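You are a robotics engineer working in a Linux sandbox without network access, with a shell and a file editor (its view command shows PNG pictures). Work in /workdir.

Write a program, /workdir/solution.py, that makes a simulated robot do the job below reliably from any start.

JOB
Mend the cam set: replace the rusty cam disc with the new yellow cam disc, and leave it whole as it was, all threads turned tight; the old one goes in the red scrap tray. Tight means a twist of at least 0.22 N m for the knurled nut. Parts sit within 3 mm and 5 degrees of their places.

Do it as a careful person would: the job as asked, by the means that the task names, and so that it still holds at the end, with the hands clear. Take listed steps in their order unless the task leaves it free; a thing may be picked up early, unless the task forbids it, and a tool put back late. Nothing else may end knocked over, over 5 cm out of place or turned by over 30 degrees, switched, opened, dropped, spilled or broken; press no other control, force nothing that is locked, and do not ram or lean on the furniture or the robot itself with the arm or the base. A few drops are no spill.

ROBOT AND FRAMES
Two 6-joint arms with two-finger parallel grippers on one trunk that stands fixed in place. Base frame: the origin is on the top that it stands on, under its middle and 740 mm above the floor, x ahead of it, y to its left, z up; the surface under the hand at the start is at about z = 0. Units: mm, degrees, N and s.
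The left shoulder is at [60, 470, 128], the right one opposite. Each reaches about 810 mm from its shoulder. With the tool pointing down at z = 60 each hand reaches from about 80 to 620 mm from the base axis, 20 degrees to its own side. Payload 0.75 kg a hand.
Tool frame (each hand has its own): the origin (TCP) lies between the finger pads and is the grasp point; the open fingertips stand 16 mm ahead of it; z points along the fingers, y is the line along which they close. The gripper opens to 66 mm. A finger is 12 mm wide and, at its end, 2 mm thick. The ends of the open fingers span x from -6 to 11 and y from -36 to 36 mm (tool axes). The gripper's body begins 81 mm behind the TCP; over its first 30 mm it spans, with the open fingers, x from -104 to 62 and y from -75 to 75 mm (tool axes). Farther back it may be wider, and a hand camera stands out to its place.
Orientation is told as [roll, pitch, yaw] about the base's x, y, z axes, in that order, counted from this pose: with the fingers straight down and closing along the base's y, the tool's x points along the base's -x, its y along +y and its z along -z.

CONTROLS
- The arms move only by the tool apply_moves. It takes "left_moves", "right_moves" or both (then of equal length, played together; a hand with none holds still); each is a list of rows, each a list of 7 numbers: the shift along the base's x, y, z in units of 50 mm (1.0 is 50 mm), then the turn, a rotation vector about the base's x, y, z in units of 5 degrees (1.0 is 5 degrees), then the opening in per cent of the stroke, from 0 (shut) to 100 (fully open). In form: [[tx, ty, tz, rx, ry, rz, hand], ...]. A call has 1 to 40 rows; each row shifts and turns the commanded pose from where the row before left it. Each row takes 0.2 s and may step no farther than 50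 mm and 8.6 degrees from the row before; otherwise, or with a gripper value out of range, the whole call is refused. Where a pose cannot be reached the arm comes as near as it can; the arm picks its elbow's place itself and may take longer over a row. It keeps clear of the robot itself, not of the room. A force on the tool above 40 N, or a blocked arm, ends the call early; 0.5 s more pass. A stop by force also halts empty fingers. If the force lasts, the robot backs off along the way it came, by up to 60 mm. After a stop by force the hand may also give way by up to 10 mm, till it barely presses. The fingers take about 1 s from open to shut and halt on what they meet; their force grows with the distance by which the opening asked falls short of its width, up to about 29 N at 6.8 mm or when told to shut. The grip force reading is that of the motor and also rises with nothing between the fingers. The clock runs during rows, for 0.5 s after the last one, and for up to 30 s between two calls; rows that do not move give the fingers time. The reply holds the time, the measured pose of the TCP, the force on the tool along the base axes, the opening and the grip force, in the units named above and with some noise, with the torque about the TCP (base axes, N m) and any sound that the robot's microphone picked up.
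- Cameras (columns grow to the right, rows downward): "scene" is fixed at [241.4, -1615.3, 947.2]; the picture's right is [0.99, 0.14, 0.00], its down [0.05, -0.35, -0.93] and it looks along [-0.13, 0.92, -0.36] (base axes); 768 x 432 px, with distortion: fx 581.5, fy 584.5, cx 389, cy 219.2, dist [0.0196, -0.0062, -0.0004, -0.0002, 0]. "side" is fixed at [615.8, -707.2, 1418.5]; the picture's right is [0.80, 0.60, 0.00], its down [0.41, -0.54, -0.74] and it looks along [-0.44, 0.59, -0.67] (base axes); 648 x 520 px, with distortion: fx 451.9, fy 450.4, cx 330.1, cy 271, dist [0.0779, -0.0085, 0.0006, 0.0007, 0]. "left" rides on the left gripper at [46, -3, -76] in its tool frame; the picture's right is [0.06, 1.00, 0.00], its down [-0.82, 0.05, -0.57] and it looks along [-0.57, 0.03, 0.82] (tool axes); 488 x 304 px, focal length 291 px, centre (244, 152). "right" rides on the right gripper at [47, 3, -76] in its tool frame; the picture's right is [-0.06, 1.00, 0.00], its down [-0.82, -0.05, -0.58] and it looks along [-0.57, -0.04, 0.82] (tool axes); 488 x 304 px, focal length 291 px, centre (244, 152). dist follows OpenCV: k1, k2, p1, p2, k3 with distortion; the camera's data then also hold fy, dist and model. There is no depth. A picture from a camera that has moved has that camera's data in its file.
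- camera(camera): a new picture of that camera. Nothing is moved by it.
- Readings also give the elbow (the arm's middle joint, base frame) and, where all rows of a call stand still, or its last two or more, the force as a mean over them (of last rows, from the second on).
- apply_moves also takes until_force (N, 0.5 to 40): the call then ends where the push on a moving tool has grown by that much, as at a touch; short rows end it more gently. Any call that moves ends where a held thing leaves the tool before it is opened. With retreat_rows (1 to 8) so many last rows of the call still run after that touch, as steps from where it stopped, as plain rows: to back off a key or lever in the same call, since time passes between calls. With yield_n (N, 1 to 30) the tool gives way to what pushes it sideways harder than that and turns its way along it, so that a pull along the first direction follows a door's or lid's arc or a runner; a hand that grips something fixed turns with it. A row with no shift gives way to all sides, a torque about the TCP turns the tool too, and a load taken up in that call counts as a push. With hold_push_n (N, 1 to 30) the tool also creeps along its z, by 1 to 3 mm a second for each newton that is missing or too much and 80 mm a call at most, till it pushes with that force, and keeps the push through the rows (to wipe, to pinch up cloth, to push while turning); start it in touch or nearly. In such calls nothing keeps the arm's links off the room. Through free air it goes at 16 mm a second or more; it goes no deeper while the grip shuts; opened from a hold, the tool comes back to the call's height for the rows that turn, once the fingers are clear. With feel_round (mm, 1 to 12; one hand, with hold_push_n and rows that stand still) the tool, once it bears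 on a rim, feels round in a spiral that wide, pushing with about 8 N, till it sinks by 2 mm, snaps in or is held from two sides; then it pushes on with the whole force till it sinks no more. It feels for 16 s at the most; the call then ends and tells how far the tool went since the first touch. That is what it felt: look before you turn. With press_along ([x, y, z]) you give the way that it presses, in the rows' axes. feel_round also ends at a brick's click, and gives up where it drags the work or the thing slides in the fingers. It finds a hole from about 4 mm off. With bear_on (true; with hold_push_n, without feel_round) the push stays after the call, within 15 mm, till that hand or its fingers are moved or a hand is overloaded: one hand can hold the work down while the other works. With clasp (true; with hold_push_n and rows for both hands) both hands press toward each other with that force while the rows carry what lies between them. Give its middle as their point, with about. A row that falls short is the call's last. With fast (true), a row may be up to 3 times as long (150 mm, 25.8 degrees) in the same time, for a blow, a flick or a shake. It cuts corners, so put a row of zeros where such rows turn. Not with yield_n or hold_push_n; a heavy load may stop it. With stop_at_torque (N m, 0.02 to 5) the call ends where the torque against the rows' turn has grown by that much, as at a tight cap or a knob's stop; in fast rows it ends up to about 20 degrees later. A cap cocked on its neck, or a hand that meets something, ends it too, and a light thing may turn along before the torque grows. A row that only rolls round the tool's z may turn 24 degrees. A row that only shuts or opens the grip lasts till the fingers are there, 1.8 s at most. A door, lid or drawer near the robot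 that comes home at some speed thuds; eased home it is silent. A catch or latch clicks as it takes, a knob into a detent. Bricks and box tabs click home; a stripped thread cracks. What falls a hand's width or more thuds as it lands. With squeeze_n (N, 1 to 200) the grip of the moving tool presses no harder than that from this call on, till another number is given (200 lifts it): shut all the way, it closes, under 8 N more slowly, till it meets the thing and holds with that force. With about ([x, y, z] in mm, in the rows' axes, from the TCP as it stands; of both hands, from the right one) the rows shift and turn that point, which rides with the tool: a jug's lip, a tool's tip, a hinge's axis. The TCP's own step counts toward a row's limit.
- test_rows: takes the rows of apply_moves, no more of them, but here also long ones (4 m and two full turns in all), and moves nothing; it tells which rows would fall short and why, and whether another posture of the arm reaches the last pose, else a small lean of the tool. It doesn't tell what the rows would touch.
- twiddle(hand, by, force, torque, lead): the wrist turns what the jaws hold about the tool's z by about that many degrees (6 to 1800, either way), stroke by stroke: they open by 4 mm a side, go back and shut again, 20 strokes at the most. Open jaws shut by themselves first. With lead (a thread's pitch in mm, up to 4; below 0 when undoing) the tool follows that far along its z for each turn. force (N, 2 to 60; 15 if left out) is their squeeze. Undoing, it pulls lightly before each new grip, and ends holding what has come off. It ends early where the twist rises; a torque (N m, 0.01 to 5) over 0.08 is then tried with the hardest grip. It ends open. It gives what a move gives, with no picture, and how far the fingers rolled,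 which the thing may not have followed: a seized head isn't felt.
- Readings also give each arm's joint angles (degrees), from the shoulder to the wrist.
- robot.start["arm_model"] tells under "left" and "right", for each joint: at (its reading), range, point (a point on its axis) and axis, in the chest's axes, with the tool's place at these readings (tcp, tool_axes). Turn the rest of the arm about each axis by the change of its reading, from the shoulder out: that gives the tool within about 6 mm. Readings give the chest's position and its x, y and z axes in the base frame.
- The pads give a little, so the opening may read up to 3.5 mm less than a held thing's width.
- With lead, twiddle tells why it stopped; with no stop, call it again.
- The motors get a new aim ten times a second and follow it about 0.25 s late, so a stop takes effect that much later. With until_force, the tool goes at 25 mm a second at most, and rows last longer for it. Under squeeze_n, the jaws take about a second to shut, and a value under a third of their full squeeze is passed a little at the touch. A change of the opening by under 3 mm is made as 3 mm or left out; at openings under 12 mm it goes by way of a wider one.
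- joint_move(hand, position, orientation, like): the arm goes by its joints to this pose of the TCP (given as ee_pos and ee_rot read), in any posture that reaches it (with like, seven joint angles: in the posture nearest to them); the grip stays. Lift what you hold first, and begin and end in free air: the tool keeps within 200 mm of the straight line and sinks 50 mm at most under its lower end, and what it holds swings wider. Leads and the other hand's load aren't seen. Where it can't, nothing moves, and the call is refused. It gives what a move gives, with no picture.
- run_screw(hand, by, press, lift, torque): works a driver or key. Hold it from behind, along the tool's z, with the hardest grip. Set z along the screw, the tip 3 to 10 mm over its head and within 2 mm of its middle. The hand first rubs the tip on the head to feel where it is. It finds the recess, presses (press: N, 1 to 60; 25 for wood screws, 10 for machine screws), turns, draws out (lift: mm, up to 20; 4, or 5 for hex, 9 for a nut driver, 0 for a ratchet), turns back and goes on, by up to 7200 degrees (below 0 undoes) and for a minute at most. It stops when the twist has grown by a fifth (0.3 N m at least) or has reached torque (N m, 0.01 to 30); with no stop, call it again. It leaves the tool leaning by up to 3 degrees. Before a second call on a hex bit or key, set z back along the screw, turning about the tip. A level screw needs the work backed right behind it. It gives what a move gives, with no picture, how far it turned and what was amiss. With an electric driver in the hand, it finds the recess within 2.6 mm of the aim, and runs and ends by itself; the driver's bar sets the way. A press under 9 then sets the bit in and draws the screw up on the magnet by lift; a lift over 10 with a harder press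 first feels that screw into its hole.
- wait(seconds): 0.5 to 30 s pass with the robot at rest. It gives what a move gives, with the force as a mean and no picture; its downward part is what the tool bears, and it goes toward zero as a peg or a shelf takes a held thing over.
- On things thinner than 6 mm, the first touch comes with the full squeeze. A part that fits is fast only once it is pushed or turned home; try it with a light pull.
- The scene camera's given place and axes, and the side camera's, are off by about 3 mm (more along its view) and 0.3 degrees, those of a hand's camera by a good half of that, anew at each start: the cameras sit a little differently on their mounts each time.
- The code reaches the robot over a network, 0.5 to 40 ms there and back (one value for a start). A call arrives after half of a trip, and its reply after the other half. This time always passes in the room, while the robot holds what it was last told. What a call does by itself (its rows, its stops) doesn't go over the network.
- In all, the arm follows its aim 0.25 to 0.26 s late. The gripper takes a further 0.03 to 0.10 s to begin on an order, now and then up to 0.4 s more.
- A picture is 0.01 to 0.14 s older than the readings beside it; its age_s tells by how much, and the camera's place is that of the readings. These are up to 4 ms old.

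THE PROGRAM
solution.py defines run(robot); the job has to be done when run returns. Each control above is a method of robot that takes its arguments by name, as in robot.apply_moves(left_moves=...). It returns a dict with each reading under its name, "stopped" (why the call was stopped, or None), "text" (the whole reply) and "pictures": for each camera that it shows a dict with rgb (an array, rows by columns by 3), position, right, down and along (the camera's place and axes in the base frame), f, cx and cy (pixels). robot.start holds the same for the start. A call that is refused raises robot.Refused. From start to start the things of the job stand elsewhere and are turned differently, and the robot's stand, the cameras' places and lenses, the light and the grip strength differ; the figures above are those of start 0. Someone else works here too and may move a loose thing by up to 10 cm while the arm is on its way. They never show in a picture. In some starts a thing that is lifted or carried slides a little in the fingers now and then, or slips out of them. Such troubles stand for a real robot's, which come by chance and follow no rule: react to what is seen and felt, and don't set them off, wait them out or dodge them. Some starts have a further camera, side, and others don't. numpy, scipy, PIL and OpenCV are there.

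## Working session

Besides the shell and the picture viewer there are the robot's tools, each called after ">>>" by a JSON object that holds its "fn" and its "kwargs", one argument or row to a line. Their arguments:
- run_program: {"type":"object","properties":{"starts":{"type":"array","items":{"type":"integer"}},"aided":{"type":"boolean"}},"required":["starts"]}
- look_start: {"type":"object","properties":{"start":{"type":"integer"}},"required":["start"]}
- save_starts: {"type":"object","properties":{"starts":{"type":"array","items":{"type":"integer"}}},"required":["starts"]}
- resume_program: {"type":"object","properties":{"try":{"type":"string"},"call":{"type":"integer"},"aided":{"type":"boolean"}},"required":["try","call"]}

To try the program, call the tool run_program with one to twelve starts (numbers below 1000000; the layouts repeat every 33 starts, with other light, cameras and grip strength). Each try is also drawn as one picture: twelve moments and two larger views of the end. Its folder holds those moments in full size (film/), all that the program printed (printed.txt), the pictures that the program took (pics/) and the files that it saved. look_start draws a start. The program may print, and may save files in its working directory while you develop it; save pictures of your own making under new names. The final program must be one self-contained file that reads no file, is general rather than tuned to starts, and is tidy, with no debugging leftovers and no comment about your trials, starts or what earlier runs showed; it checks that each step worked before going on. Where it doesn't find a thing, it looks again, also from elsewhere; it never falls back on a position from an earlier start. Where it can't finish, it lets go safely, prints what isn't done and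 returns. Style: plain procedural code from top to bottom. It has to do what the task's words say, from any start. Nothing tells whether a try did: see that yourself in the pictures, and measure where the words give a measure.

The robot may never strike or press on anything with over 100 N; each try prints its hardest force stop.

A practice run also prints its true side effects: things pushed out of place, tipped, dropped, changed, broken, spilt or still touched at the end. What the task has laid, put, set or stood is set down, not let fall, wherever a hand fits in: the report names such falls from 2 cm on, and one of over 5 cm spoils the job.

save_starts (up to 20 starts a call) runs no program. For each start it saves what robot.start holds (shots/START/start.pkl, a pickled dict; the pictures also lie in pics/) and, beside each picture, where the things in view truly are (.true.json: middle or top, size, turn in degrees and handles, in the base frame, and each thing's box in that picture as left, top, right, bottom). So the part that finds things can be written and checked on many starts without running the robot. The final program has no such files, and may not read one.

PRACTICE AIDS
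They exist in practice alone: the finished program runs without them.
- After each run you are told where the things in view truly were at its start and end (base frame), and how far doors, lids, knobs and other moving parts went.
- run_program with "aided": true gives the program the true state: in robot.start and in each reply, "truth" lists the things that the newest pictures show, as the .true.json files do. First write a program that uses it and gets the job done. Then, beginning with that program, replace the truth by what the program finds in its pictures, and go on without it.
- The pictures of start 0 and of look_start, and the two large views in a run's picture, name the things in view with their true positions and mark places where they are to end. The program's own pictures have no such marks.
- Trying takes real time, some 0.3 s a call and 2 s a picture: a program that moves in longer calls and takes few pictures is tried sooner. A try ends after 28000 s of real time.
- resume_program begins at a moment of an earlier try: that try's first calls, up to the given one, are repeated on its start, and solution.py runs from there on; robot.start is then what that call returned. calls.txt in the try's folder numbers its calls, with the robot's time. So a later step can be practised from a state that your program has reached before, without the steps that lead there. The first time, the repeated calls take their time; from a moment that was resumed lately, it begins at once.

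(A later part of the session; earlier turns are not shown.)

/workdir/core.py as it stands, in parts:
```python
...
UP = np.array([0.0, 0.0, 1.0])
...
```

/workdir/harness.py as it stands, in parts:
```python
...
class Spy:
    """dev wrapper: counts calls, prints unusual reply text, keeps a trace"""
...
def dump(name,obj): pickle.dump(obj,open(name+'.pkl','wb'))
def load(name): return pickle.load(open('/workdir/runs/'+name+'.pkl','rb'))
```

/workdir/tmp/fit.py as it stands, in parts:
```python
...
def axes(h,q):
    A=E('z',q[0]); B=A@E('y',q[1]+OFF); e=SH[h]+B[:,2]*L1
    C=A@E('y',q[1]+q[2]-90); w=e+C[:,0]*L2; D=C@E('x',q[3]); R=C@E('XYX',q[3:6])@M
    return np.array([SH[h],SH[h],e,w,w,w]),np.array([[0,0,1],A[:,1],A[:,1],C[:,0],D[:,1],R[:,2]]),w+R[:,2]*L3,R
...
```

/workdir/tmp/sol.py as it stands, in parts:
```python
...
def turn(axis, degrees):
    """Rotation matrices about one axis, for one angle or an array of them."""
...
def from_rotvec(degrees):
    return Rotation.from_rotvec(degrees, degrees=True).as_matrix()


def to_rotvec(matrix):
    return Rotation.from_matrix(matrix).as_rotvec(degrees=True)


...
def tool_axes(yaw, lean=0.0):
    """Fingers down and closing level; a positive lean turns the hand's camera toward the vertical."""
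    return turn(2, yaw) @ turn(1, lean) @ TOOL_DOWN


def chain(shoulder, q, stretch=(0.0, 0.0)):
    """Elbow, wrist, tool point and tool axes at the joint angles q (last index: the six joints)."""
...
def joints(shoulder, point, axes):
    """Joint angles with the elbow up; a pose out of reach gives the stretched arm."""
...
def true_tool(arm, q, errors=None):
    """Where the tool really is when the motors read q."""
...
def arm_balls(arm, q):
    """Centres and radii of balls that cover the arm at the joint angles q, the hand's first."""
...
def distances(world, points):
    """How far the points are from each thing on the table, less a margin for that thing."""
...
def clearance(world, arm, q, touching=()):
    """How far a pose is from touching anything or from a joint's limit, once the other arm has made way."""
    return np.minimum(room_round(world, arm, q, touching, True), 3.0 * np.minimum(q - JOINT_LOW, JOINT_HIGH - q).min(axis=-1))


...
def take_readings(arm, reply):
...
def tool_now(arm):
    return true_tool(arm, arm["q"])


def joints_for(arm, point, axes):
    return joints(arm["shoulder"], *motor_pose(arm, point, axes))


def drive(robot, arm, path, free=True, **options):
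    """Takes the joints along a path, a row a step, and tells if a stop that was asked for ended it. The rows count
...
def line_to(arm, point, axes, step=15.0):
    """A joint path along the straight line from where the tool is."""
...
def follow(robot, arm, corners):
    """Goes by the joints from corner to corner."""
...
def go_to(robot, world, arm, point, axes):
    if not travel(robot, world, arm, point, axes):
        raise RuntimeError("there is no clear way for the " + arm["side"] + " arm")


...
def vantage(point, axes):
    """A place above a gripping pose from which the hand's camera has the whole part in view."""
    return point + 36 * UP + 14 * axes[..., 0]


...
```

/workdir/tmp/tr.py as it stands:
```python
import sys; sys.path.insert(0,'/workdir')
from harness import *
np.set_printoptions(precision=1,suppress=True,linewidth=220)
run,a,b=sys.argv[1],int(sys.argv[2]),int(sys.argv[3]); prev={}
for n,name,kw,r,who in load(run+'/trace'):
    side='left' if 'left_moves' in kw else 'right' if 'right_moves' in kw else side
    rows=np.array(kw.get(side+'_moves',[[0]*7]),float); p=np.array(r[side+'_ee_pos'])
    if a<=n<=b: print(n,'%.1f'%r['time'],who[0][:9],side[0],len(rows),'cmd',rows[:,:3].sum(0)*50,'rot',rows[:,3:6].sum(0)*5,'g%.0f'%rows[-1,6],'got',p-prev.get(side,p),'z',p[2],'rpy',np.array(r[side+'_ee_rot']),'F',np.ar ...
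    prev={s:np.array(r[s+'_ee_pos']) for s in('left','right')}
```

```bash
cd /workdir && python - <<'EOF'
from harness import *; from job import *
w,n=load('020_start12/end'); arm=w['worker']
q=joints_for(arm,np.array([450,-20,100.]),tool_axes(50)); print(q,clearance(w,arm,q))
c,r=arm_balls(arm,q); print((distances(w,c)['leaflet']-r).round(0))
EOF
grep -v "head pan" runs/019_start27/log.txt | grep -n -B3 -A3 "held back" | cut -c1-200; grep -v "head pan" runs/019_start14/log.txt | grep -n -B4 -A3 "held back" | cut -c1-200
```

```text
[ 49.17  62.82  11.31  -1.35 103.59  -2.39] -68.07
[200. 205. 180. 228. 205. 211. 214. 221. 239. 237. 234. 232. 289. 310. 200. 242. 262. 278. 257. 228. 199. 170. 141. 112.  82.  53.  24. -14.  -6. -40. -19.  11.  41.]
68-    match_shape #19 yellow 0.82 [476.  64.   8.] yaw 105
69-    spot_part #20 yellow r29 d=[-1.31  0.15 -0.02] yaw=109.5 tilt=0.0 q=0.92
70-    spot_part #21 yellow r14 d=[-0.1   0.13 -0.02] yaw=-0.4 tilt=0.0 q=0.99
71:yellow cam disc: the hand is held back
72-    spot_part #22 yellow r14 d=[ 0.23  0.4  -0.01] yaw=-0.2 tilt=0.0 q=0.99
73-    shut_on True w=51.7 op=50.2 d=[-0.61  0.12  0.1 ]
74-    spot_part #23 yellow r10 d=[ 0.22  0.48 -0.55] yaw=-0.4 tilt=0.3 q=1.00
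127-    learn_from left True n=36 links=21 e=[-0.    0.13  0.03  2.01  1.25 -0.76]
128-    learn_from left True n=43 links=36 e=[-0.    0.31 -0.11  2.05  1.45 -0.82]
129-    find_tray [ 80. 235.] 96 0.93
130-    spot_part #45 rusty r14 d=[9.58 4.97 0.01] yaw=0.1 tilt=0.0 q=0.99
131:rusty cam disc: the hand is held back
132-    find_tray [ 80. 235.] 96 0.91
133-    spot_part #47 rusty r14 d=[ 0.33 -0.03  0.02] yaw=-0.3 tilt=0.0 q=0.94
134-    shut_on True w=51.7 op=50.2 d=[-1.17  1.23 -0.95]
--
136-    find_tray [ 80. 230.] 96 0.91
137-    match_shape #49 rusty 0.81 [262.64 -61.25   8.  ] yaw 120
138-    spot_part #50 rusty r29 d=[0.9  0.47 0.02] yaw=-8.8 tilt=0.0 q=0.87
139-    spot_part #51 rusty r14 d=[9.85 3.29 0.01] yaw=0.3 tilt=0.0 q=0.98
140:rusty cam disc: the hand is held back
141-    find_tray [ 80. 230.] 96 0.90
142-    spot_part #53 rusty r14 d=[ 0.27 -0.09  0.01] yaw=-0.2 tilt=0.0 q=0.95
143-    shut_on True w=51.7 op=50.1 d=[-0.24 -0.36  1.46]
```

```bash
cd /workdir && python - <<'EOF'
from harness import *
for run in ('019_start27','019_start14'):
    T=load(run+'/trace')
    for i,(n,name,kw,r,who) in enumerate(T):
        if who[0]=='recover' and name=='wait': print(run,n,[t[4][:2] for t in T[i-2:i]])
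EOF
```

```text
019_start27 167 [['set_fingers', 'shut_on'], ['rise', 'lift_clear']]
019_start27 207 [['settle', 'shut_on'], ['settle', 'shut_on']]
019_start14 341 [['settle', 'start_nut'], ['feel_down', 'start_nut']]
019_start14 432 [['settle', 'shut_on'], ['settle', 'shut_on']]
019_start14 449 [['rise', 'pick_up'], ['follow', 'travel']]
019_start14 471 [['settle', 'shut_on'], ['settle', 'shut_on']]
```

```bash
cd /workdir && python tmp/tr.py 019_start27 200 218 | cut -c1-210; python tmp/tr.py 019_start14 426 446 | cut -c1-210; python - <<'EOF'
import sys; sys.path.insert(0,'/workdir')
from harness import *
for run,a,b,s in (('019_start27',200,218,'left'),('019_start14',426,446,'left')):
  for n,name,kw,r,who in load(run+'/trace'):
    if a<=n<=b: print(n,r[s+'_joint angles'],[l for l in r['text'].split('\n') if 'allow' in l or 'asked' in l][:2])
EOF
```

```text
200 272.2 follow l 5 cmd [  45.9  -17.2 -143.2] rot [ -4.3 -15.4   1.5] g97 got [  45.9  -14.  -155.5] z 54.0 rpy [ -2.  -14.  -14.3] F [ 6.9 -7.4 -0.6] op 63.2 0.1  LIM
202 274.6 follow l 7 cmd [13.6 14.5 -3.5] rot [  8.9  10.5 -45.1] g100 got [7.8 8.5 7.6] z 61.6 rpy [ -2.1  -2.4 -59.7] F [-7.   5.5 -0.7] op 66.1 0.1  LIM
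204 275.8 settle l 3 cmd [  3.6 -15.1 -25.9] rot [ 0.8 -0.3 -1.5] g100 got [  7.9 -12.  -25.1] z 36.5 rpy [ -1.7  -1.7 -60.5] F [-8.4  8.7  0.6] op 66.1 0.0  LIM
205 276.5 settle l 1 cmd [3.2 5.3 0.2] rot [-0.1 -0.4  0.4] g100 got [ 0.3 -0.1 -0.2] z 36.3 rpy [ -1.6  -1.7 -60.9] F [-5.9  5.6 -0.4] op 66.1 0.1  LIM
206 277.3 settle l 1 cmd [-1.1  2.1 -3.2] rot [ 0.  -0.   0.5] g100 got [ -1.9   2.3 -12.1] z 24.2 rpy [ -1.8  -1.2 -60.8] F [ 8.1 -6.9  0.3] op 66.1 0.0  LIM
207 278.8 recover l 1 cmd [0. 0. 0.] rot [0. 0. 0.] g0 got [ 0.1  0.2 -0.4] z 23.8 rpy [ -1.8  -1.2 -60.8] F [ 6.6 -5.5  0. ] op 66.1 0.0  
208 280.1 rise l 4 cmd [-1.8 -2.4 45.9] rot [-0.1  0.  -0.7] g100 got [ 0.   0.  43.9] z 67.7 rpy [ -1.8  -1.1 -61.1] F [-2.   2.6 -1.7] op 66.1 0.0  LIM
209 281.0 follow l 1 cmd [ -4.2  16.1 -12.1] rot [-0.1 -0.5  0.6] g100 got [ -6.   12.6 -10.5] z 57.2 rpy [ -1.5  -1.6 -60.5] F [ 9.1 -8.8  0.2] op 66.1 0.1  LIM
211 282.0 settle l 2 cmd [  3.2 -18.4 -29.3] rot [ 0.1  0.3 -0.7] g100 got [  7.  -13.3 -18.4] z 38.8 rpy [ -1.3  -2.2 -61. ] F [-7.9  8.2 -0.4] op 66.1 0.1  LIM
212 282.8 settle l 1 cmd [ 4.1  4.9 -5.7] rot [0.4 0.4 0.8] g100 got [ 1.7  0.1 -2.5] z 36.3 rpy [ -1.4  -2.4 -60.8] F [-2.   1.1  1.2] op 66.1 0.0  LIM
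213 283.5 settle l 1 cmd [-4.6 -2.1 -3.2] rot [ 0.6  0.4 -0.4] g100 got [-0.3  1.9 -3.6] z 32.7 rpy [ -1.2  -1.6 -60.7] F [-1.4  1.5  1.1] op 66.1 0.1  LIM
214 284.2 settle l 1 cmd [ -1.9   1.7 -17.4] rot [ 0.2  0.7 -0.1] g100 got [ -3.4   0.9 -15. ] z 17.7 rpy [ -1.8  -1.2 -60.9] F [ 3.3 -4.3  9.1] op 65.8 0.2  LIM
215 285.0 settle l 1 cmd [ 2.5 -0.8  2.5] rot [-0.1 -0.4  0.3] g100 got [0.  0.1 0. ] z 17.7 rpy [ -1.7  -1.2 -60.9] F [-3.3  2.1  4.7] op 65.8 0.0  LIM
216 285.7 settle l 1 cmd [ 2.6 -1.4  2.5] rot [-0.4 -0.4  0.3] g100 got [ 0.9 -0.6  0.1] z 17.8 rpy [ -1.6  -1.2 -60.8] F [-9.5  8.2  1.8] op 65.8 0.1  LIM
217 286.5 settle l 1 cmd [ 2.5 -2.3  8.9] rot [-0.9 -0.8  0.1] g100 got [ 2.6 -3.1  6.8] z 24.6 rpy [ -1.4  -2.1 -60.8] F [-6.8  7.7  0.2] op 66.1 0.0  LIM
218 287.2 settle l 1 cmd [-1.2  2.2 -6. ] rot [0.5 0.4 0. ] g100 got [ 0.9  0.2 -2.4] z 22.2 rpy [ -1.2  -2.2 -60.8] F [ 0.7 -0.2  1.2] op 66.1 0.1  LIM
427 533.3 follow l 16 cmd [ 171.9 -343.4 -135.8] rot [-1.4 -8.4 96. ] g100 got [ 167.2 -341.8 -139.6] z 56.4 rpy [ -1.3 -12.7 -54.6] F [-3.8 11.6 -2.1] op 65.9 0.1  LIM
429 534.3 settle l 2 cmd [ 17.3  -8.2 -24.8] rot [-0.9  0.5 -0.1] g100 got [ 16.8  -7.  -23.7] z 32.7 rpy [ -2.  -13.2 -53.6] F [-5.4 10.8  0.2] op 65.9 0.1  LIM
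430 535.0 settle l 1 cmd [-1.2  2.3  5.5] rot [-0.1  0.3 -0.6] g100 got [-0.7  0.3  0.6] z 33.3 rpy [ -2.3 -12.7 -54.2] F [-1.   0.9 -0.9] op 65.9 0.1  LIM
431 535.8 settle l 1 cmd [-2.7 -0.7  2.4] rot [-0.4 -0.3  0. ] g100 got [-0.8  1.1 -6.1] z 27.2 rpy [ -2.4 -12.6 -54.4] F [  4.8 -13.2  -1.2] op 65.9 0.1  LIM
432 537.3 recover l 1 cmd [0. 0. 0.] rot [0. 0. 0.] g0 got [-0.5  1.  -0.5] z 26.7 rpy [ -2.3 -12.3 -54.4] F [-0.1 -1.  -2. ] op 65.9 0.1  
433 538.8 rise l 4 cmd [-1.2  0.8 44.3] rot [ 0.3  0.1 -0.6] g100 got [-0.6  0.6 40.2] z 66.9 rpy [ -2.3 -11.9 -54.8] F [ 0.6 -1.5 -3.4] op 65.9 0.1  LIM
434 542.7 follow l 16 cmd [-201.3  362.5  107.1] rot [  5.1  -1.3 -81.2] g100 got [-198.3  357.6  134.3] z 201.2 rpy [   0.5   -4.3 -135.6] F [ 1.4 -2.6  2. ] op 65.9 0.1  LIM
436 547.0 follow l 15 cmd [ 198.6 -350.4 -141.2] rot [-2.7 -7.9 81.3] g100 got [ 194.9 -346.7 -150.8] z 50.4 rpy [ -2.  -12.4 -54.7] F [-4.4  9.9 -0.3] op 65.9 0.1  LIM
438 548.0 settle l 2 cmd [  5.5 -13.8 -19.7] rot [-0.5  0.2  0.2] g100 got [  4.7 -12.5 -20. ] z 30.4 rpy [ -2.4 -12.6 -54.5] F [-4.7 10.1  0. ] op 65.9 0.0  LIM
439 548.8 settle l 1 cmd [ 0.8 -0.7  9.4] rot [-0.8 -0.5  0.1] g100 got [ 0.6 -1.2  0.7] z 31.1 rpy [ -2.5 -13.  -54.4] F [ 2.1 -5.6  0. ] op 65.9 0.0  LIM
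440 549.5 settle l 1 cmd [0.2 0.8 4.4] rot [ 0.  -0.2 -0.1] g100 got [1.  0.2 0.3] z 31.4 rpy [ -2.2 -13.1 -54.3] F [ 3.2 -9.1 -1.8] op 65.9 0.1  LIM
441 550.3 settle l 1 cmd [-0.9  1.4  2.7] rot [ 0.1  0.2 -0.2] g100 got [-1.3  3.5  0.1] z 31.5 rpy [ -2.  -12.2 -54.3] F [ 0.  -0.8 -3.2] op 65.9 0.1  LIM
442 551.0 settle l 1 cmd [ 0.8 -4.6  6.8] rot [-1.3 -0.5 -0.2] g100 got [ 1.1 -3.9  3.9] z 35.4 rpy [ -2.4 -13.2 -54.2] F [-0.3 -0.1 -2.7] op 65.9 0.0  LIM
443 551.9 settle l 1 cmd [ -1.3   3.7 -26.2] rot [ 1.4  0.4 -0.1] g100 got [ -0.3  -0.2 -10.7] z 24.7 rpy [ -2.4 -13.5 -54.5] F [ 1.6 -1.9  0.4] op 65.9 0.1  LIM
444 552.7 settle l 1 cmd [ 1.4 -0.7  1.3] rot [-0.2  0.   0.5] g100 got [ 0.5 -0.5  3.1] z 27.8 rpy [ -2.4 -13.7 -54.4] F [ 0.4 -0.8  1. ] op 65.9 0.2  LIM
445 553.5 settle l 1 cmd [-1.3  2.  -6.9] rot [ 0.6  0.4 -0. ] g100 got [-0.6  0.9 -4.7] z 23.1 rpy [ -2.4 -13.5 -54.4] F [ 1.6 -4.   1.3] op 65.9 0.1  LIM
446 555.1 set_finge l 1 cmd [0. 0. 0.] rot [0. 0. 0.] g0 got [-1.   1.8 -1.3] z 21.8 rpy [ -2.4 -12.9 -54.2] F [-5.9 10.9  0. ] op 50.2 33.0  LIM
200 [47.8, 37.9, 0.0, 67.6, -6.7, 61.9, 35.7] ["left joints allow a turn about the tool's z of: [210.0, -140.0]"]
202 [43.5, 46.9, 0.0, 48.6, 2.7, 82.8, -16.5] ["left joints allow a turn about the tool's z of: [150.0, -190.0]"]
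204 [44.1, 53.0, 0.0, 41.7, 2.1, 84.1, -16.7] ["left joints allow a turn about the tool's z of: [150.0, -190.0]"]
205 [44.1, 53.1, 0.0, 41.6, 2.1, 84.1, -17.1] ["left joints allow a turn about the tool's z of: [150.0, -190.0]"]
206 [44.0, 53.2, 0.0, 43.7, 2.0, 82.5, -17.1] ["left joints allow a turn about the tool's z of: [150.0, -190.0]"]
207 [44.0, 53.2, 0.0, 43.8, 2.0, 82.5, -17.1] []
208 [44.0, 52.4, 0.0, 37.0, 2.0, 90.2, -17.1] ["left joints allow a turn about the tool's z of: [150.0, -190.0]"]
209 [43.6, 47.1, 0.0, 49.0, 1.9, 82.8, -17.2] ["left joints allow a turn about the tool's z of: [150.0, -190.0]"]
211 [44.1, 51.8, 0.0, 43.6, 1.9, 82.9, -17.3] ["left joints allow a turn about the tool's z of: [150.0, -190.0]"]
212 [43.9, 52.1, 0.0, 43.6, 2.1, 82.6, -17.3] ["left joints allow a turn about the tool's z of: [150.0, -190.0]"]
213 [43.9, 52.4, 0.0, 43.6, 1.7, 82.9, -17.1] ["left joints allow a turn about the tool's z of: [150.0, -190.0]"]
214 [43.9, 52.7, 0.0, 45.9, 2.1, 80.8, -17.4] ["left joints allow a turn about the tool's z of: [150.0, -190.0]"]
215 [44.0, 52.7, 0.0, 45.9, 2.0, 80.8, -17.4] ["left joints allow a turn about the tool's z of: [150.0, -190.0]"]
216 [44.0, 53.0, 0.0, 45.4, 1.9, 81.0, -17.2] ["left joints allow a turn about the tool's z of: [150.0, -190.0]"]
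217 [44.0, 53.0, 0.0, 44.1, 2.0, 81.4, -17.2] ["left joints allow a turn about the tool's z of: [150.0, -190.0]"]
218 [44.0, 53.0, 0.0, 44.5, 1.8, 80.7, -17.2] ["left joints allow a turn about the tool's z of: [150.0, -190.0]"]
427 [67.4, 49.1, 0.0, 46.4, -1.6, 71.9, 12.9] ["left joints allow a turn about the tool's z of: [180.0, -160.0]"]
429 [66.0, 53.6, 0.0, 42.3, -0.9, 70.8, 12.3] ["left joints allow a turn about the tool's z of: [180.0, -160.0]"]
430 [65.9, 53.8, 0.0, 41.9, -0.3, 71.5, 11.4] ["left joints allow a turn about the tool's z of: [180.0, -160.0]"]
431 [65.9, 53.8, 0.0, 42.9, -0.1, 70.5, 11.2] ["left joints allow a turn about the tool's z of: [180.0, -160.0]"]
432 [65.9, 53.7, 0.0, 43.1, -0.1, 70.7, 11.2] []
433 [65.8, 53.1, 0.0, 36.6, 0.0, 78.2, 10.8] ["left joints allow a turn about the tool's z of: [180.0, -160.0]"]
434 [71.8, -29.4, 0.0, 122.9, 3.6, 84.2, -64.1] ["left joints allow a turn about the tool's z of: [110.0, -240.0]"]
436 [65.8, 48.8, 0.0, 48.0, -0.4, 70.7, 10.9] ["left joints allow a turn about the tool's z of: [180.0, -160.0]"]
438 [65.8, 53.6, 0.0, 42.6, -0.1, 70.9, 11.0] ["left joints allow a turn about the tool's z of: [180.0, -160.0]"]
439 [65.8, 53.7, 0.0, 42.4, -0.1, 70.7, 11.2] ["left joints allow a turn about the tool's z of: [180.0, -160.0]"]
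440 [65.8, 53.7, 0.0, 42.4, -0.5, 70.7, 11.3] ["left joints allow a turn about the tool's z of: [180.0, -160.0]"]
441 [65.8, 53.5, 0.0, 42.6, -0.5, 71.6, 11.4] ["left joints allow a turn about the tool's z of: [180.0, -160.0]"]
442 [65.8, 53.4, 0.0, 42.2, -0.3, 71.1, 11.4] ["left joints allow a turn about the tool's z of: [180.0, -160.0]"]
443 [65.8, 53.5, 0.0, 44.1, -0.3, 68.7, 11.0] ["left joints allow a turn about the tool's z of: [180.0, -160.0]"]
444 [65.8, 53.5, 0.0, 43.6, -0.4, 69.1, 11.2] ["left joints allow a turn about the tool's z of: [180.0, -160.0]"]
445 [65.8, 53.5, 0.0, 44.4, -0.3, 68.4, 11.2] ["left joints allow a turn about the tool's z of: [180.0, -160.0]"]
446 [65.8, 53.5, 0.0, 44.5, -0.3, 68.9, 11.3] ["left joints allow a turn about the tool's z of: [180.0, -160.0]"]
```

```bash
cd /workdir && cat > tmp/exp22.py <<'EOF'
import sys; sys.path.insert(0,'/workdir')
from dev import *
import itertools
JERK=np.array([0.12,0.15,0.15,0.05,0.05,0.05])
def nudge(arm,point,axes):
    points,turns=true_tool(arm,arm['q']+np.vstack([np.zeros(6),np.eye(6)]))
    poses=np.c_[points-point,1.2*to_rotvec(turns@axes.T)]
    miss,slopes=poses[0],(poses[1:]-poses[0]).T
    found=[]
    for used in itertools.product((0,1),repeat=3):
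        used=np.r_[used,1,1,1]
        step=np.linalg.lstsq(slopes*used,-miss,rcond=None)[0]
        found.append((np.sum((slopes@step+miss)**2)+np.sum((slopes*used*JERK)**2),*step))
    return arm['q']+min(found)[1:]
def rest(robot,arm,n):
    take_readings(arm,robot.wait(seconds=0.5))
def settle2(robot,arm,point,axes,within,L,mode):
    for k in range(9):
        now,now_axes=tool_now(arm); L.append(now-point)
        off=max(np.linalg.norm(now-point),np.linalg.norm(to_rotvec(now_axes@axes.T))*(0.6 if mode else 1))
        if off<within*(1+0.12*k): return
        if mode==0: drive(robot,arm,line_to(arm,point,axes))
        else:
            path=line_to(arm,point,axes) if off>16 else nudge(arm,point,axes)[None]
            drive(robot,arm,path); rest(robot,arm,2)
def run(robot):
    world,n=load(RUN+'/end'); robot=Spy(robot,n); arm=world['worker']
    for a in world['arms']: take_readings(a,robot.start)
    rng=np.random.default_rng(1); out={}
    for r in (230,400,500,575):
        for mode in (0,1):
            E=[]
            for t in range(8):
                p=arm['shoulder']*[1,1,0]+turn(2,rng.uniform(-3,3))@[r+rng.uniform(-8,8),0,60]; R=tool_axes(rng.uniform(-30,30))
                follow(robot,arm,[joints_for(arm,vantage(p,R),R)]) if t or r>230 or mode else go_to(robot,world,arm,vantage(p,R),R)
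                n0=robot.n; L1=[];L2=[]
                settle2(robot,arm,p+13*UP,R,1.4,L1,mode); settle2(robot,arm,p,R,0.9,L2,mode); calls=len(L1)+len(L2)-2
                rest(robot,arm,2); e=tool_now(arm)[0]-p; a=np.linalg.norm(to_rotvec(tool_now(arm)[1]@R.T))
                E.append([calls,np.linalg.norm(e[:2]),abs(e[2]),a,min(l[2] for l in L2),max(np.linalg.norm(l[:2]) for l in L2)]); out[r,mode,t]=(L1,L2)
            E=np.array(E); print(r,mode,'calls,xy,z,ang,minz,maxxy mean',E.mean(0),'worst',np.abs(E).max(0))
    dump('out',out); dump('trace',robot.trace)
EOF
cat > solution.py <<'EOF'
import sys; sys.path.insert(0,'/workdir'); sys.path.insert(0,'/workdir/tmp')
import exp22
exp22.RUN='020_start8'
run=exp22.run
EOF
```

```text
(no output)
```

>>> {"fn": "resume_program", "kwargs": {
  "try": "020_start8",
  "call": 51
}}

```text
start 8: the program ran to its end; ended at 632 s after 643 calls; force stops 0; side effects: none; picture: runs/022_start8/film.png
truly, at the start (base frame, mm): blue cam disc middle [192.0, -157.0, 34.0], turned -45.0 degrees; cam spacer middle [191.0, -165.0, 43.0], turned -45.0 degrees; yellow cam disc middle [265.0, -26.0, 4.0], turned -166.0 degrees; green cam disc middle [191.0, -165.0, 70.0], turned -45.0 degrees; cam spacer middle [191.0, -165.0, 79.0], turned -45.0 degrees; red cam disc middle [191.0, -170.0, 88.0], turned -45.0 degrees; thrust collar middle [191.0, -165.0, 96.0], turned -46.0 degrees; knurled nut middle [191.0, -165.0, 107.0], turned -45.0 degrees; rusty cam disc middle [196.0, -170.0, 52.0], turned -45.0 degrees; scrap top [388.0, -351.0, 4.0], turned -45.0 degrees; red scrap tray middle [388.0, -351.0, 15.0], turned -45.0 degrees
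truly, at the end (base frame, mm): blue cam disc middle [192.0, -157.0, 34.0], turned -45.0 degrees; cam spacer middle [191.0, -165.0, 43.0], turned -45.0 degrees; yellow cam disc middle [265.0, -26.0, 4.0], turned -166.0 degrees; green cam disc middle [191.0, -165.0, 70.0], turned -45.0 degrees; cam spacer middle [191.0, -165.0, 79.0], turned -45.0 degrees; red cam disc middle [191.0, -170.0, 88.0], turned -45.0 degrees; thrust collar middle [191.0, -165.0, 96.0], turned -46.0 degrees; knurled nut middle [191.0, -165.0, 107.0], turned -45.0 degrees; rusty cam disc middle [196.0, -170.0, 52.0], turned -45.0 degrees; scrap top [388.0, -351.0, 4.0], turned -45.0 degrees; red scrap tray middle [388.0, -351.0, 15.0], turned -45.0 degrees
230 0 calls,xy,z,ang,minz,maxxy mean [ 2.88  0.67  0.51  0.28 -0.3   0.98] worst [5.   1.16 1.41 0.38 1.01 1.37]
230 1 calls,xy,z,ang,minz,maxxy mean [ 2.75  0.65  0.37  0.36 -0.49  1.21] worst [5.   0.9  0.92 0.82 1.59 2.13]
400 0 calls,xy,z,ang,minz,maxxy mean [ 4.5   0.36  0.38  0.34 -1.08  1.17] worst [7.   0.68 0.9  0.55 3.21 2.89]
400 1 calls,xy,z,ang,minz,maxxy mean [ 3.38  0.48  0.5   0.29 -0.48  0.71] worst [5.   0.8  0.97 0.62 1.26 0.96]
500 0 calls,xy,z,ang,minz,maxxy mean [ 5.5   0.59  0.56  0.19 -1.96  1.34] worst [8.   1.17 2.15 0.28 3.66 2.63]
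500 1 calls,xy,z,ang,minz,maxxy mean [ 5.88  0.55  0.37  0.65 -1.32  1.34] worst [10.    1.2   0.63  1.11  2.62  2.17]
575 0 calls,xy,z,ang,minz,maxxy mean [ 7.38  0.59  0.65  0.14 -7.15  1.42] worst [10.    1.14  1.88  0.21 13.5   1.91]
575 1 calls,xy,z,ang,minz,maxxy mean [ 9.62  0.52  1.58  0.51 -5.05  1.54] worst [14.    1.31  6.41  1.14  8.05  3.3 ]
```

```bash
cd /workdir && cat > tmp/jt.py <<'EOF'
import sys; sys.path.insert(0,'/workdir')
from harness import *; from job import *
np.set_printoptions(precision=2,suppress=True,linewidth=220,formatter={'float':lambda x:'%5.2f'%x})
run,a,b=sys.argv[1],int(sys.argv[2]),int(sys.argv[3]); T=load(run+'/trace'); w,_=load(sys.argv[4]+'/end'); arm=w['worker']; s=arm['side']
aim=arm['aim']; q0=None
for i,(n,name,kw,r,who) in enumerate(T):
    take_readings(arm,r)
    if name=='apply_moves':
        for row in kw[s+'_moves']: aim=(aim[0]+50*np.array(row[:3]),from_rotvec(5*np.array(row[3:6]))@aim[1])
    if i+1<len(T) and T[i+1][1]=='wait': continue
    c=joints(arm['shoulder'],*aim)
    if a<=n<=b and q0 is not None: print(n,who[1][:6].ljust(6) if who[0]=='rest' else who[0][:6],'q',arm['q'][:3],'dc',(c-c0)[[0,1,2,4]],'dq',(arm['q']-q0)[[0,1,2,4]],'lag',(c-arm['q'])[[0,1,2,3,4]],'z %.1f'%arm['read'][0][2],'F',np.array(r[s+'_contact_force']))
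    q0,c0=arm['q'],c
EOF
python tmp/jt.py 022_start8 530 640 020_start8
```

```text
531 settle q [-1.52 56.54 28.96] dc [ 0.01 -0.23  1.29 -0.59] dq [-0.01  0.30  0.91 -0.67] lag [ 0.13 -1.70 -0.42  0.15  0.25] z 67.3 F [10.10 -0.50  1.00]
533 settle q [-1.52 56.55 26.76] dc [-0.01  0.35 -1.53  0.73] dq [-0.00  0.01 -2.20  1.55] lag [ 0.12 -1.36  0.25  0.24 -0.57] z 78.7 F [-12.50  0.10 -1.40]
535 settle q [-1.52 56.81 29.48] dc [-0.00 -0.03  1.42 -0.91] dq [ 0.00  0.26  2.72 -2.25] lag [ 0.11 -1.65 -1.06  0.29  0.78] z 61.8 F [11.50  0.10  0.70]
537 settle q [-1.51 56.31 27.44] dc [ 0.00  0.35 -2.01  1.87] dq [ 0.01 -0.50 -2.05  2.34] lag [ 0.11 -0.80 -1.02 -0.09  0.31] z 77.6 F [-11.80  1.50 -2.00]
539 settle q [-1.83 57.00 31.17] dc [-0.65 -0.03  4.39 -3.42] dq [-0.32  0.69  3.74 -3.40] lag [-0.22 -1.52 -0.37  0.40  0.29] z 51.0 F [ 7.80  0.20  1.40]
541 settle q [-1.83 56.70 29.02] dc [ 0.33  0.08 -1.98  1.07] dq [ 0.00 -0.30 -2.15  1.49] lag [ 0.11 -1.14 -0.19  0.39 -0.13] z 65.4 F [-12.00  1.10 -1.50]
543 settle q [-1.82 56.84 29.79] dc [ 0.00 -0.34  1.51 -1.04] dq [ 0.01  0.14  0.77 -0.91] lag [ 0.10 -1.62  0.55  0.17 -0.26] z 60.0 F [ 6.10 -1.30  0.40]
545 settle q [-1.81 56.99 30.15] dc [ 0.01  0.14  0.85 -0.22] dq [ 0.00  0.15  0.36  0.19] lag [ 0.11 -1.63  1.04  0.12 -0.68] z 56.5 F [ 1.20 -0.80  1.30]
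548 run    q [-1.82 56.71 30.48] dc [ 0.00  0.13 -1.10  0.22] dq [-0.01 -0.28  0.33 -0.47] lag [ 0.12 -1.22 -0.39  0.16  0.01] z 57.6 F [-10.70  0.80 -1.50]
549 follow q [-0.52 49.41 38.82] dc [ 1.51 -9.08  9.70 -0.97] dq [ 1.31 -7.31  8.34 -0.40] lag [ 0.32 -2.99  0.97  0.29 -0.56] z 87.3 F [13.20 -0.90  1.10]
551 settle q [-0.89 52.27 35.04] dc [-0.86  5.09 -5.55  0.07] dq [-0.37  2.86 -3.78 -0.53] lag [-0.16 -0.76 -0.80  0.31  0.05] z 78.7 F [-9.40  0.00 -0.20]
553 settle q [-0.87 52.43 36.33] dc [ 0.33 -0.50  2.17 -1.93] dq [ 0.02  0.16  1.29 -1.69] lag [ 0.15 -1.42  0.08  0.06 -0.20] z 70.4 F [ 6.10 -0.70  1.10]
555 settle q [-0.85 52.69 38.33] dc [ 0.02  0.16  2.87 -2.50] dq [ 0.02  0.26  2.00 -2.11] lag [ 0.15 -1.52  0.95  0.10 -0.58] z 57.3 F [ 3.50 -0.30  1.80]
557 settle q [-0.86 52.63 38.48] dc [ 0.02  0.24 -0.84  0.39] dq [-0.01 -0.06  0.16  0.01] lag [ 0.17 -1.22 -0.04  0.15 -0.20] z 57.1 F [-10.20  0.10 -0.10]
559 settle q [-0.87 52.75 38.27] dc [-0.01 -0.06 -0.22  0.25] dq [-0.01  0.12 -0.21  0.29] lag [ 0.18 -1.40 -0.05  0.14 -0.24] z 57.0 F [-7.10  0.10 -1.10]
562 run    q [-0.86 53.08 37.09] dc [-0.01  0.12 -0.31  0.18] dq [ 0.01  0.34 -1.18  0.73] lag [ 0.16 -1.62  0.82  0.19 -0.80] z 59.8 F [-12.30  0.30 -1.60]
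563 follow q [ 0.14 48.88 40.33] dc [ 1.20 -5.19  2.83  3.05] dq [ 1.00 -4.20  3.24  2.35] lag [ 0.36 -2.61  0.41  0.07 -0.10] z 84.6 F [12.60 -0.10  0.70]
565 settle q [-0.77 52.30 35.37] dc [-1.38  4.68 -5.04 -0.08] dq [-0.91  3.42 -4.96  0.56] lag [-0.11 -1.35  0.33  0.21 -0.74] z 76.6 F [-12.70  0.80 -2.30]
567 settle q [-0.77 52.28 36.77] dc [ 0.32 -0.48  1.72 -1.17] dq [ 0.00 -0.02  1.40 -1.36] lag [ 0.20 -1.80  0.65  0.39 -0.54] z 69.5 F [ 6.20  0.00  1.10]
569 settle q [-0.77 52.32 36.56] dc [ 0.01 -0.02 -0.80  0.18] dq [-0.00  0.05 -0.21 -0.12] lag [ 0.21 -1.87  0.06  0.25 -0.24] z 70.2 F [ 2.20  0.20 -0.70]
571 settle q [-0.80 52.56 39.42] dc [-0.00 -0.01  3.01 -2.55] dq [-0.03  0.24  2.86 -2.77] lag [ 0.23 -2.11  0.21  0.21 -0.02] z 52.8 F [10.90 -0.80  1.30]
573 settle q [-0.77 52.34 38.11] dc [-0.03  0.24 -1.30  1.04] dq [ 0.02 -0.22 -1.31  1.52] lag [ 0.19 -1.65  0.21  0.26 -0.50] z 61.9 F [-9.30 -0.30 -1.20]
575 settle q [-0.78 52.43 39.94] dc [ 0.02 -0.23  1.27 -0.72] dq [-0.01  0.09  1.83 -1.18] lag [ 0.22 -1.97 -0.34  0.23 -0.04] z 51.4 F [-1.20 -0.30 -2.10]
577 settle q [-0.80 52.38 38.02] dc [-0.01  0.13 -1.58  0.84] dq [-0.01 -0.04 -1.92  0.86] lag [ 0.22 -1.79  0.00  0.21 -0.06] z 62.0 F [ 7.90 -0.70  1.90]
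579 settle q [-0.79 52.43 39.47] dc [-0.01 -0.07  1.23 -0.99] dq [ 0.00  0.04  1.45 -1.17] lag [ 0.20 -1.90 -0.22  0.18  0.13] z 53.9 F [ 3.50  0.20 -0.30]
581 settle q [-0.80 52.43 39.08] dc [ 0.00  0.06 -0.96  0.87] dq [-0.01  0.00 -0.39  0.75] lag [ 0.21 -1.84 -0.79  0.34  0.24] z 55.9 F [-5.00 -0.50 -2.20]
584 run    q [-0.79 52.41 38.29] dc [-0.00  0.03 -0.56  0.08] dq [ 0.00 -0.02 -0.79  0.44] lag [ 0.20 -1.80 -0.57  0.36 -0.12] z 60.2 F [-4.10 -0.10 -1.80]
585 follow q [ 0.41 51.81 32.92] dc [ 1.29 -1.69 -4.63  6.04] dq [ 1.20 -0.60 -5.37  6.38] lag [ 0.30 -2.89  0.18  0.16 -0.46] z 94.3 F [ 0.30  0.20 -2.40]
587 settle q [-0.20 55.36 28.40] dc [-1.01  5.49 -5.09 -0.25] dq [-0.60  3.54 -4.52 -0.61] lag [-0.12 -0.94 -0.40  0.05 -0.10] z 82.4 F [-11.90  0.20 -1.80]
589 settle q [-0.20 55.79 29.91] dc [ 0.22 -0.48  2.79 -1.66] dq [-0.00  0.43  1.50 -1.21] lag [ 0.11 -1.85  0.89  0.50 -0.55] z 70.1 F [ 5.60 -0.70  1.60]
591 settle q [-0.23 55.70 30.23] dc [-0.00  0.42 -0.26  0.26] dq [-0.03 -0.09  0.32  0.20] lag [ 0.14 -1.35  0.31  0.35 -0.49] z 69.3 F [-12.10 -0.10 -2.20]
593 settle q [-0.25 55.90 29.83] dc [-0.03 -0.09 -0.44  0.07] dq [-0.02  0.20 -0.40 -0.36] lag [ 0.12 -1.65  0.27  0.16 -0.07] z 69.4 F [ 5.40  0.30  1.80]
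595 settle q [-0.22 55.90 29.83] dc [-0.02  0.19 -0.37  0.61] dq [ 0.03  0.00  0.00  0.49] lag [ 0.08 -1.45 -0.10  0.33  0.06] z 69.3 F [ 3.50  0.20  0.00]
597 settle q [-0.20 55.88 29.72] dc [ 0.03  0.00 -0.46  0.26] dq [ 0.02 -0.02 -0.11  0.28] lag [ 0.08 -1.43 -0.45  0.22  0.04] z 70.1 F [-8.20  0.50 -2.20]
599 settle q [-0.21 56.06 31.77] dc [ 0.02 -0.12  2.95 -2.39] dq [-0.02  0.17  2.06 -2.13] lag [ 0.12 -1.72  0.44 -0.07 -0.22] z 57.6 F [ 7.20 -0.40  1.10]
601 settle q [-0.20 56.10 31.05] dc [-0.02  0.18 -1.02  0.20] dq [ 0.01  0.04 -0.72  0.54] lag [ 0.10 -1.58  0.14  0.40 -0.56] z 60.9 F [-6.40  0.20 -0.50]
603 settle q [-0.21 56.19 31.80] dc [ 0.01  0.02  0.80 -0.34] dq [-0.01  0.09  0.75 -0.70] lag [ 0.11 -1.65  0.19  0.10 -0.19] z 56.1 F [ 7.10 -0.30  1.10]
605 settle q [-0.23 56.38 29.95] dc [-0.01  0.11 -1.05  0.48] dq [-0.02  0.20 -1.86  1.42] lag [ 0.12 -1.74  1.00  0.15 -1.13] z 63.8 F [-11.70  0.40 -1.40]
607 settle q [-0.22 56.67 31.92] dc [-0.02  0.18  0.77 -0.56] dq [ 0.01  0.28  1.97 -1.80] lag [ 0.09 -1.84 -0.20  0.21  0.10] z 50.6 F [10.20 -0.70  0.60]
609 settle q [-0.20 56.38 31.40] dc [ 0.01  0.28 -1.38  1.10] dq [ 0.02 -0.28 -0.52  0.80] lag [ 0.09 -1.28 -1.07  0.09  0.40] z 56.2 F [-7.80 -0.80 -2.20]
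611 settle q [-0.22 56.28 30.53] dc [ 0.02 -0.22 -0.59  0.31] dq [-0.02 -0.11 -0.86  0.61] lag [ 0.13 -1.39 -0.80  0.10  0.10] z 61.8 F [-7.50  0.40 -1.10]
613 settle q [-0.21 56.56 31.64] dc [-0.02 -0.16  1.16 -0.57] dq [ 0.01  0.28  1.11 -0.93] lag [ 0.09 -1.84 -0.75  0.13  0.47] z 53.1 F [10.80  0.50  1.10]
616 run    q [-0.22 56.16 30.14] dc [ 0.01  0.34 -1.44  0.74] dq [-0.02 -0.40 -1.51  1.13] lag [ 0.12 -1.10 -0.68  0.11  0.07] z 65.1 F [-11.70 -1.00 -1.60]
617 follow q [ 2.31 47.89 40.79] dc [ 2.51 -9.59 11.26 -1.73] dq [ 2.53 -8.27 10.65 -1.84] lag [ 0.10 -2.42 -0.07  0.11  0.19] z 92.0 F [13.60  0.20  0.20]
619 settle q [ 1.48 51.14 37.31] dc [-1.17  5.22 -4.89 -0.01] dq [-0.83  3.25 -3.48 -0.27] lag [-0.24 -0.45 -1.48  0.38  0.44] z 78.1 F [-11.00  0.10 -0.30]
621 settle q [ 1.43 51.30 37.94] dc [ 0.36 -0.60  2.23 -2.01] dq [-0.05  0.16  0.63 -1.44] lag [ 0.17 -1.20  0.11  0.21 -0.13] z 73.3 F [ 2.50 -0.30  2.70]
623 settle q [ 1.47 51.34 38.72] dc [-0.05  0.15  0.33  0.25] dq [ 0.04  0.04  0.78  0.16] lag [ 0.09 -1.10 -0.33  0.25 -0.05] z 68.7 F [-7.90  0.10 -0.40]
625 settle q [ 1.47 51.68 37.64] dc [ 0.04  0.05 -0.95  0.21] dq [-0.00  0.34 -1.08  0.43] lag [ 0.12 -1.38 -0.20  0.13 -0.27] z 71.0 F [-8.40  0.80 -0.90]
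627 settle q [ 1.48 51.75 40.72] dc [-0.00  0.30  2.76 -2.43] dq [ 0.01  0.07  3.09 -3.07] lag [ 0.11 -1.16 -0.53  0.12  0.37] z 54.1 F [ 0.20 -0.50 -0.10]
629 settle q [ 1.45 51.80 39.43] dc [ 0.01  0.08 -1.00  0.67] dq [-0.03  0.05 -1.29  1.34] lag [ 0.16 -1.12 -0.24 -0.05 -0.29] z 60.4 F [-11.90 -0.10 -0.20]
631 settle q [ 1.45 51.79 40.10] dc [-0.03  0.04  0.77 -0.24] dq [ 0.00 -0.00  0.67 -0.66] lag [ 0.12 -1.08 -0.13  0.33  0.13] z 56.9 F [ 2.80 -0.30  2.20]
634 run    q [ 1.45 51.86 39.83] dc [ 0.00  0.01 -0.85  0.27] dq [ 0.00  0.07 -0.27 -0.09] lag [ 0.12 -1.14 -0.72  0.43  0.50] z 57.7 F [ 3.20 -0.30  0.70]
635 follow q [ 3.13 46.03 45.50] dc [ 1.66 -7.38  6.85  1.25] dq [ 1.67 -5.83  5.66  1.93] lag [ 0.10 -2.69  0.48  0.18 -0.18] z 85.5 F [12.30 -0.50  0.80]
637 settle q [ 2.26 48.47 42.46] dc [-1.06  4.38 -4.45 -1.06] dq [-0.87  2.44 -3.04 -1.42] lag [-0.09 -0.75 -0.93  0.09  0.18] z 77.7 F [-12.30  0.10 -1.50]
639 settle q [ 2.28 48.57 43.78] dc [ 0.21 -0.44  1.80 -1.50] dq [ 0.02  0.10  1.32 -1.67] lag [ 0.10 -1.29 -0.46  0.48  0.36] z 69.8 F [ 5.70 -0.20  0.00]
```

```bash
cd /workdir && cat > tmp/jt2.py <<'EOF'
import sys; sys.path.insert(0,'/workdir')
from harness import *; from job import *
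np.set_printoptions(precision=2,suppress=True,linewidth=220,formatter={'float':lambda x:'%5.2f'%x})
run,a,b=sys.argv[1],int(sys.argv[2]),int(sys.argv[3]); T=load(run+'/trace'); w,_=load(sys.argv[4]+'/end'); arm=w['worker']; s=arm['side']
aim=arm['aim']; q0=None; D=[]
for i,(n,name,kw,r,who) in enumerate(T):
    take_readings(arm,r)
    if name=='apply_moves':
        for row in kw[s+'_moves']: aim=(aim[0]+50*np.array(row[:3]),from_rotvec(5*np.array(row[3:6]))@aim[1])
    if i+1<len(T) and T[i+1][1]=='wait': continue
    c=joints(arm['shoulder'],*aim)
    P,R=chain(arm['shoulder'],arm['q']+np.vstack([np.zeros(6),0.01*np.eye(6)]))[2:]
    J=np.c_[(P[1:]-P[0])/1000,np.radians(to_rotvec(R[1:]@R[0].T))]/np.radians(0.01)
    tau=J@np.r_[r[s+'_contact_force'],r[s+'_moment']]
    if q0 is not None and name=='wait': D.append(np.r_[n,c-arm['q'],tau,arm['q']-q0,arm['q']])
    if a<=n<=b and q0 is not None: print(n,'dc',(c-c0)[[0,1,2,4]],'dq',(arm['q']-q0)[[0,1,2,4]],'lag',(c-arm['q'])[[0,1,2,4]],'tau',tau[[0,1,2,4]])
    q0,c0=arm['q'],c
D=np.array(D)
for lo,hi in ((51,170),(170,290),(290,440),(440,650)):
    d=D[(D[:,0]>lo)&(D[:,0]<hi)]; print(lo,hi,len(d),'q',d[:,19:].mean(0))
    for j in range(6):
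        k=np.polyfit(d[:,7+j],d[:,1+j],1); print('   j',j,'lag=%.2f*tau+%.2f'%tuple(k),'resid %.2f'%np.std(d[:,1+j]-np.polyval(k,d[:,7+j])),'lag sd %.2f'%d[:,1+j].std(),'tau range',np.percentile(d[:,7+j],[3,97]))
EOF
python tmp/jt2.py 022_start8 530 570 020_start8
```

```text
531 dc [ 0.01 -0.23  1.29 -0.59] dq [-0.01  0.30  0.91 -0.67] lag [ 0.13 -1.70 -0.42  0.25] tau [-0.18 -1.11 -2.00 -1.93]
533 dc [-0.01  0.35 -1.53  0.73] dq [-0.00  0.01 -2.20  1.55] lag [ 0.12 -1.36  0.25 -0.57] tau [-0.10  1.38  2.42  2.44]
535 dc [-0.00 -0.03  1.42 -0.91] dq [ 0.00  0.26  2.72 -2.25] lag [ 0.11 -1.65 -1.06  0.78] tau [ 0.22 -1.13 -2.25 -2.26]
537 dc [ 0.00  0.35 -2.01  1.87] dq [ 0.01 -0.50 -2.05  2.34] lag [ 0.11 -0.80 -1.02  0.31] tau [ 0.73  1.74  2.55  2.34]
539 dc [-0.65 -0.03  4.39 -3.42] dq [-0.32  0.69  3.74 -3.40] lag [-0.22 -1.52 -0.37  0.29] tau [ 0.30 -1.35 -1.83 -1.49]
541 dc [ 0.33  0.08 -1.98  1.07] dq [ 0.00 -0.30 -2.15  1.49] lag [ 0.11 -1.14 -0.19 -0.13] tau [ 0.52  1.59  2.54  2.36]
543 dc [ 0.00 -0.34  1.51 -1.04] dq [ 0.01  0.14  0.77 -0.91] lag [ 0.10 -1.62  0.55 -0.26] tau [-0.70 -0.55 -1.14 -1.13]
545 dc [ 0.01  0.14  0.85 -0.22] dq [ 0.00  0.15  0.36  0.19] lag [ 0.11 -1.63  1.04 -0.68] tau [-0.45 -0.78 -0.55 -0.18]
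548 dc [ 0.00  0.13 -1.10  0.22] dq [-0.01 -0.28  0.33 -0.47] lag [ 0.12 -1.22 -0.39  0.01] tau [ 0.36  1.60  2.40  2.11]
549 dc [ 1.51 -9.08  9.70 -0.97] dq [ 1.31 -7.31  8.34 -0.40] lag [ 0.32 -2.99  0.97 -0.56] tau [-0.44 -1.09 -2.78 -2.57]
551 dc [-0.86  5.09 -5.55  0.07] dq [-0.37  2.86 -3.78 -0.53] lag [-0.16 -0.76 -0.80  0.05] tau [ 0.04  0.69  1.91  1.99]
553 dc [ 0.33 -0.50  2.17 -1.93] dq [ 0.02  0.16  1.29 -1.69] lag [ 0.15 -1.42  0.08 -0.20] tau [-0.42 -0.90 -1.43 -1.14]
555 dc [ 0.02  0.16  2.87 -2.50] dq [ 0.02  0.26  2.00 -2.11] lag [ 0.15 -1.52  0.95 -0.58] tau [-0.22 -1.21 -1.18 -0.62]
557 dc [ 0.02  0.24 -0.84  0.39] dq [-0.01 -0.06  0.16  0.01] lag [ 0.17 -1.22 -0.04 -0.20] tau [ 0.04  0.66  2.01  1.92]
559 dc [-0.01 -0.06 -0.22  0.25] dq [-0.01  0.12 -0.21  0.29] lag [ 0.18 -1.40 -0.05 -0.24] tau [ 0.03  1.06  1.71  1.34]
562 dc [-0.01  0.12 -0.31  0.18] dq [ 0.01  0.34 -1.18  0.73] lag [ 0.16 -1.62  0.82 -0.80] tau [ 0.20  1.73  2.92  2.43]
563 dc [ 1.20 -5.19  2.83  3.05] dq [ 1.00 -4.20  3.24  2.35] lag [ 0.36 -2.61  0.41 -0.10] tau [-0.08 -0.97 -2.70 -2.55]
565 dc [-1.38  4.68 -5.04 -0.08] dq [-0.91  3.42 -4.96  0.56] lag [-0.11 -1.35  0.33 -0.74] tau [ 0.40  1.91  3.00  2.47]
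567 dc [ 0.32 -0.48  1.72 -1.17] dq [ 0.00 -0.02  1.40 -1.36] lag [ 0.20 -1.80  0.65 -0.54] tau [-0.07 -0.91 -1.45 -1.16]
569 dc [ 0.01 -0.02 -0.80  0.18] dq [-0.00  0.05 -0.21 -0.12] lag [ 0.21 -1.87  0.06 -0.24] tau [ 0.06  0.33 -0.16 -0.39]
51 170 33 q [-0.33 -11.96 136.14  1.50 54.36 -10.88]
   j 0 lag=-0.85*tau+0.21 resid 0.16 lag sd 0.21 tau range [-0.31  0.26]
   j 1 lag=-0.87*tau+-0.67 resid 0.26 lag sd 0.40 tau range [-0.77  0.41]
   j 2 lag=-0.24*tau+-0.47 resid 0.14 lag sd 0.18 tau range [-1.44  0.49]
   j 3 lag=-0.00*tau+0.25 resid 0.13 lag sd 0.13 tau range [-0.27  0.22]
   j 4 lag=-0.08*tau+0.22 resid 0.13 lag sd 0.13 tau range [-0.79  0.38]
   j 5 lag=-2.41*tau+0.31 resid 0.26 lag sd 0.28 tau range [-0.09  0.06]
170 290 34 q [-0.24 15.60 101.29  1.52 61.60 -0.04]
   j 0 lag=-0.37*tau+0.19 resid 0.15 lag sd 0.16 tau range [-0.30  0.37]
   j 1 lag=-0.53*tau+-0.81 resid 0.41 lag sd 0.51 tau range [-0.82  0.84]
   j 2 lag=-0.21*tau+-0.42 resid 0.21 lag sd 0.31 tau range [-1.03  2.14]
   j 3 lag=0.20*tau+0.18 resid 0.13 lag sd 0.13 tau range [-0.18  0.15]
   j 4 lag=-0.06*tau+0.18 resid 0.19 lag sd 0.19 tau range [-0.88  1.19]
   j 5 lag=-2.59*tau+0.26 resid 0.24 lag sd 0.27 tau range [-0.10  0.06]
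290 440 52 q [ 0.10 32.50 74.04  1.53 71.88  3.32]
   j 0 lag=-0.05*tau+0.11 resid 0.12 lag sd 0.12 tau range [-0.37  0.43]
   j 1 lag=-0.23*tau+-1.05 resid 0.40 lag sd 0.44 tau range [-0.99  1.22]
   j 2 lag=-0.19*tau+-0.36 resid 0.23 lag sd 0.33 tau range [-1.27  2.36]
   j 3 lag=0.01*tau+0.18 resid 0.12 lag sd 0.12 tau range [-0.16  0.17]
   j 4 lag=-0.05*tau+0.10 resid 0.22 lag sd 0.22 tau range [-0.84  1.57]
   j 5 lag=-3.77*tau+0.19 resid 0.19 lag sd 0.27 tau range [-0.09  0.08]
440 650 68 q [-0.10 53.40 35.62  1.58 89.34  9.31]
   j 0 lag=-0.10*tau+0.11 resid 0.10 lag sd 0.11 tau range [-0.62  0.57]
   j 1 lag=0.17*tau+-1.53 resid 0.45 lag sd 0.50 tau range [-1.57  1.90]
   j 2 lag=-0.10*tau+-0.17 resid 0.57 lag sd 0.60 tau range [-2.59  2.92]
   j 3 lag=-0.17*tau+0.19 resid 0.14 lag sd 0.14 tau range [-0.21  0.18]
   j 4 lag=-0.03*tau+-0.05 resid 0.36 lag sd 0.37 tau range [-2.49  2.44]
   j 5 lag=-2.44*tau+0.18 resid 0.17 lag sd 0.21 tau range [-0.07  0.09]
```

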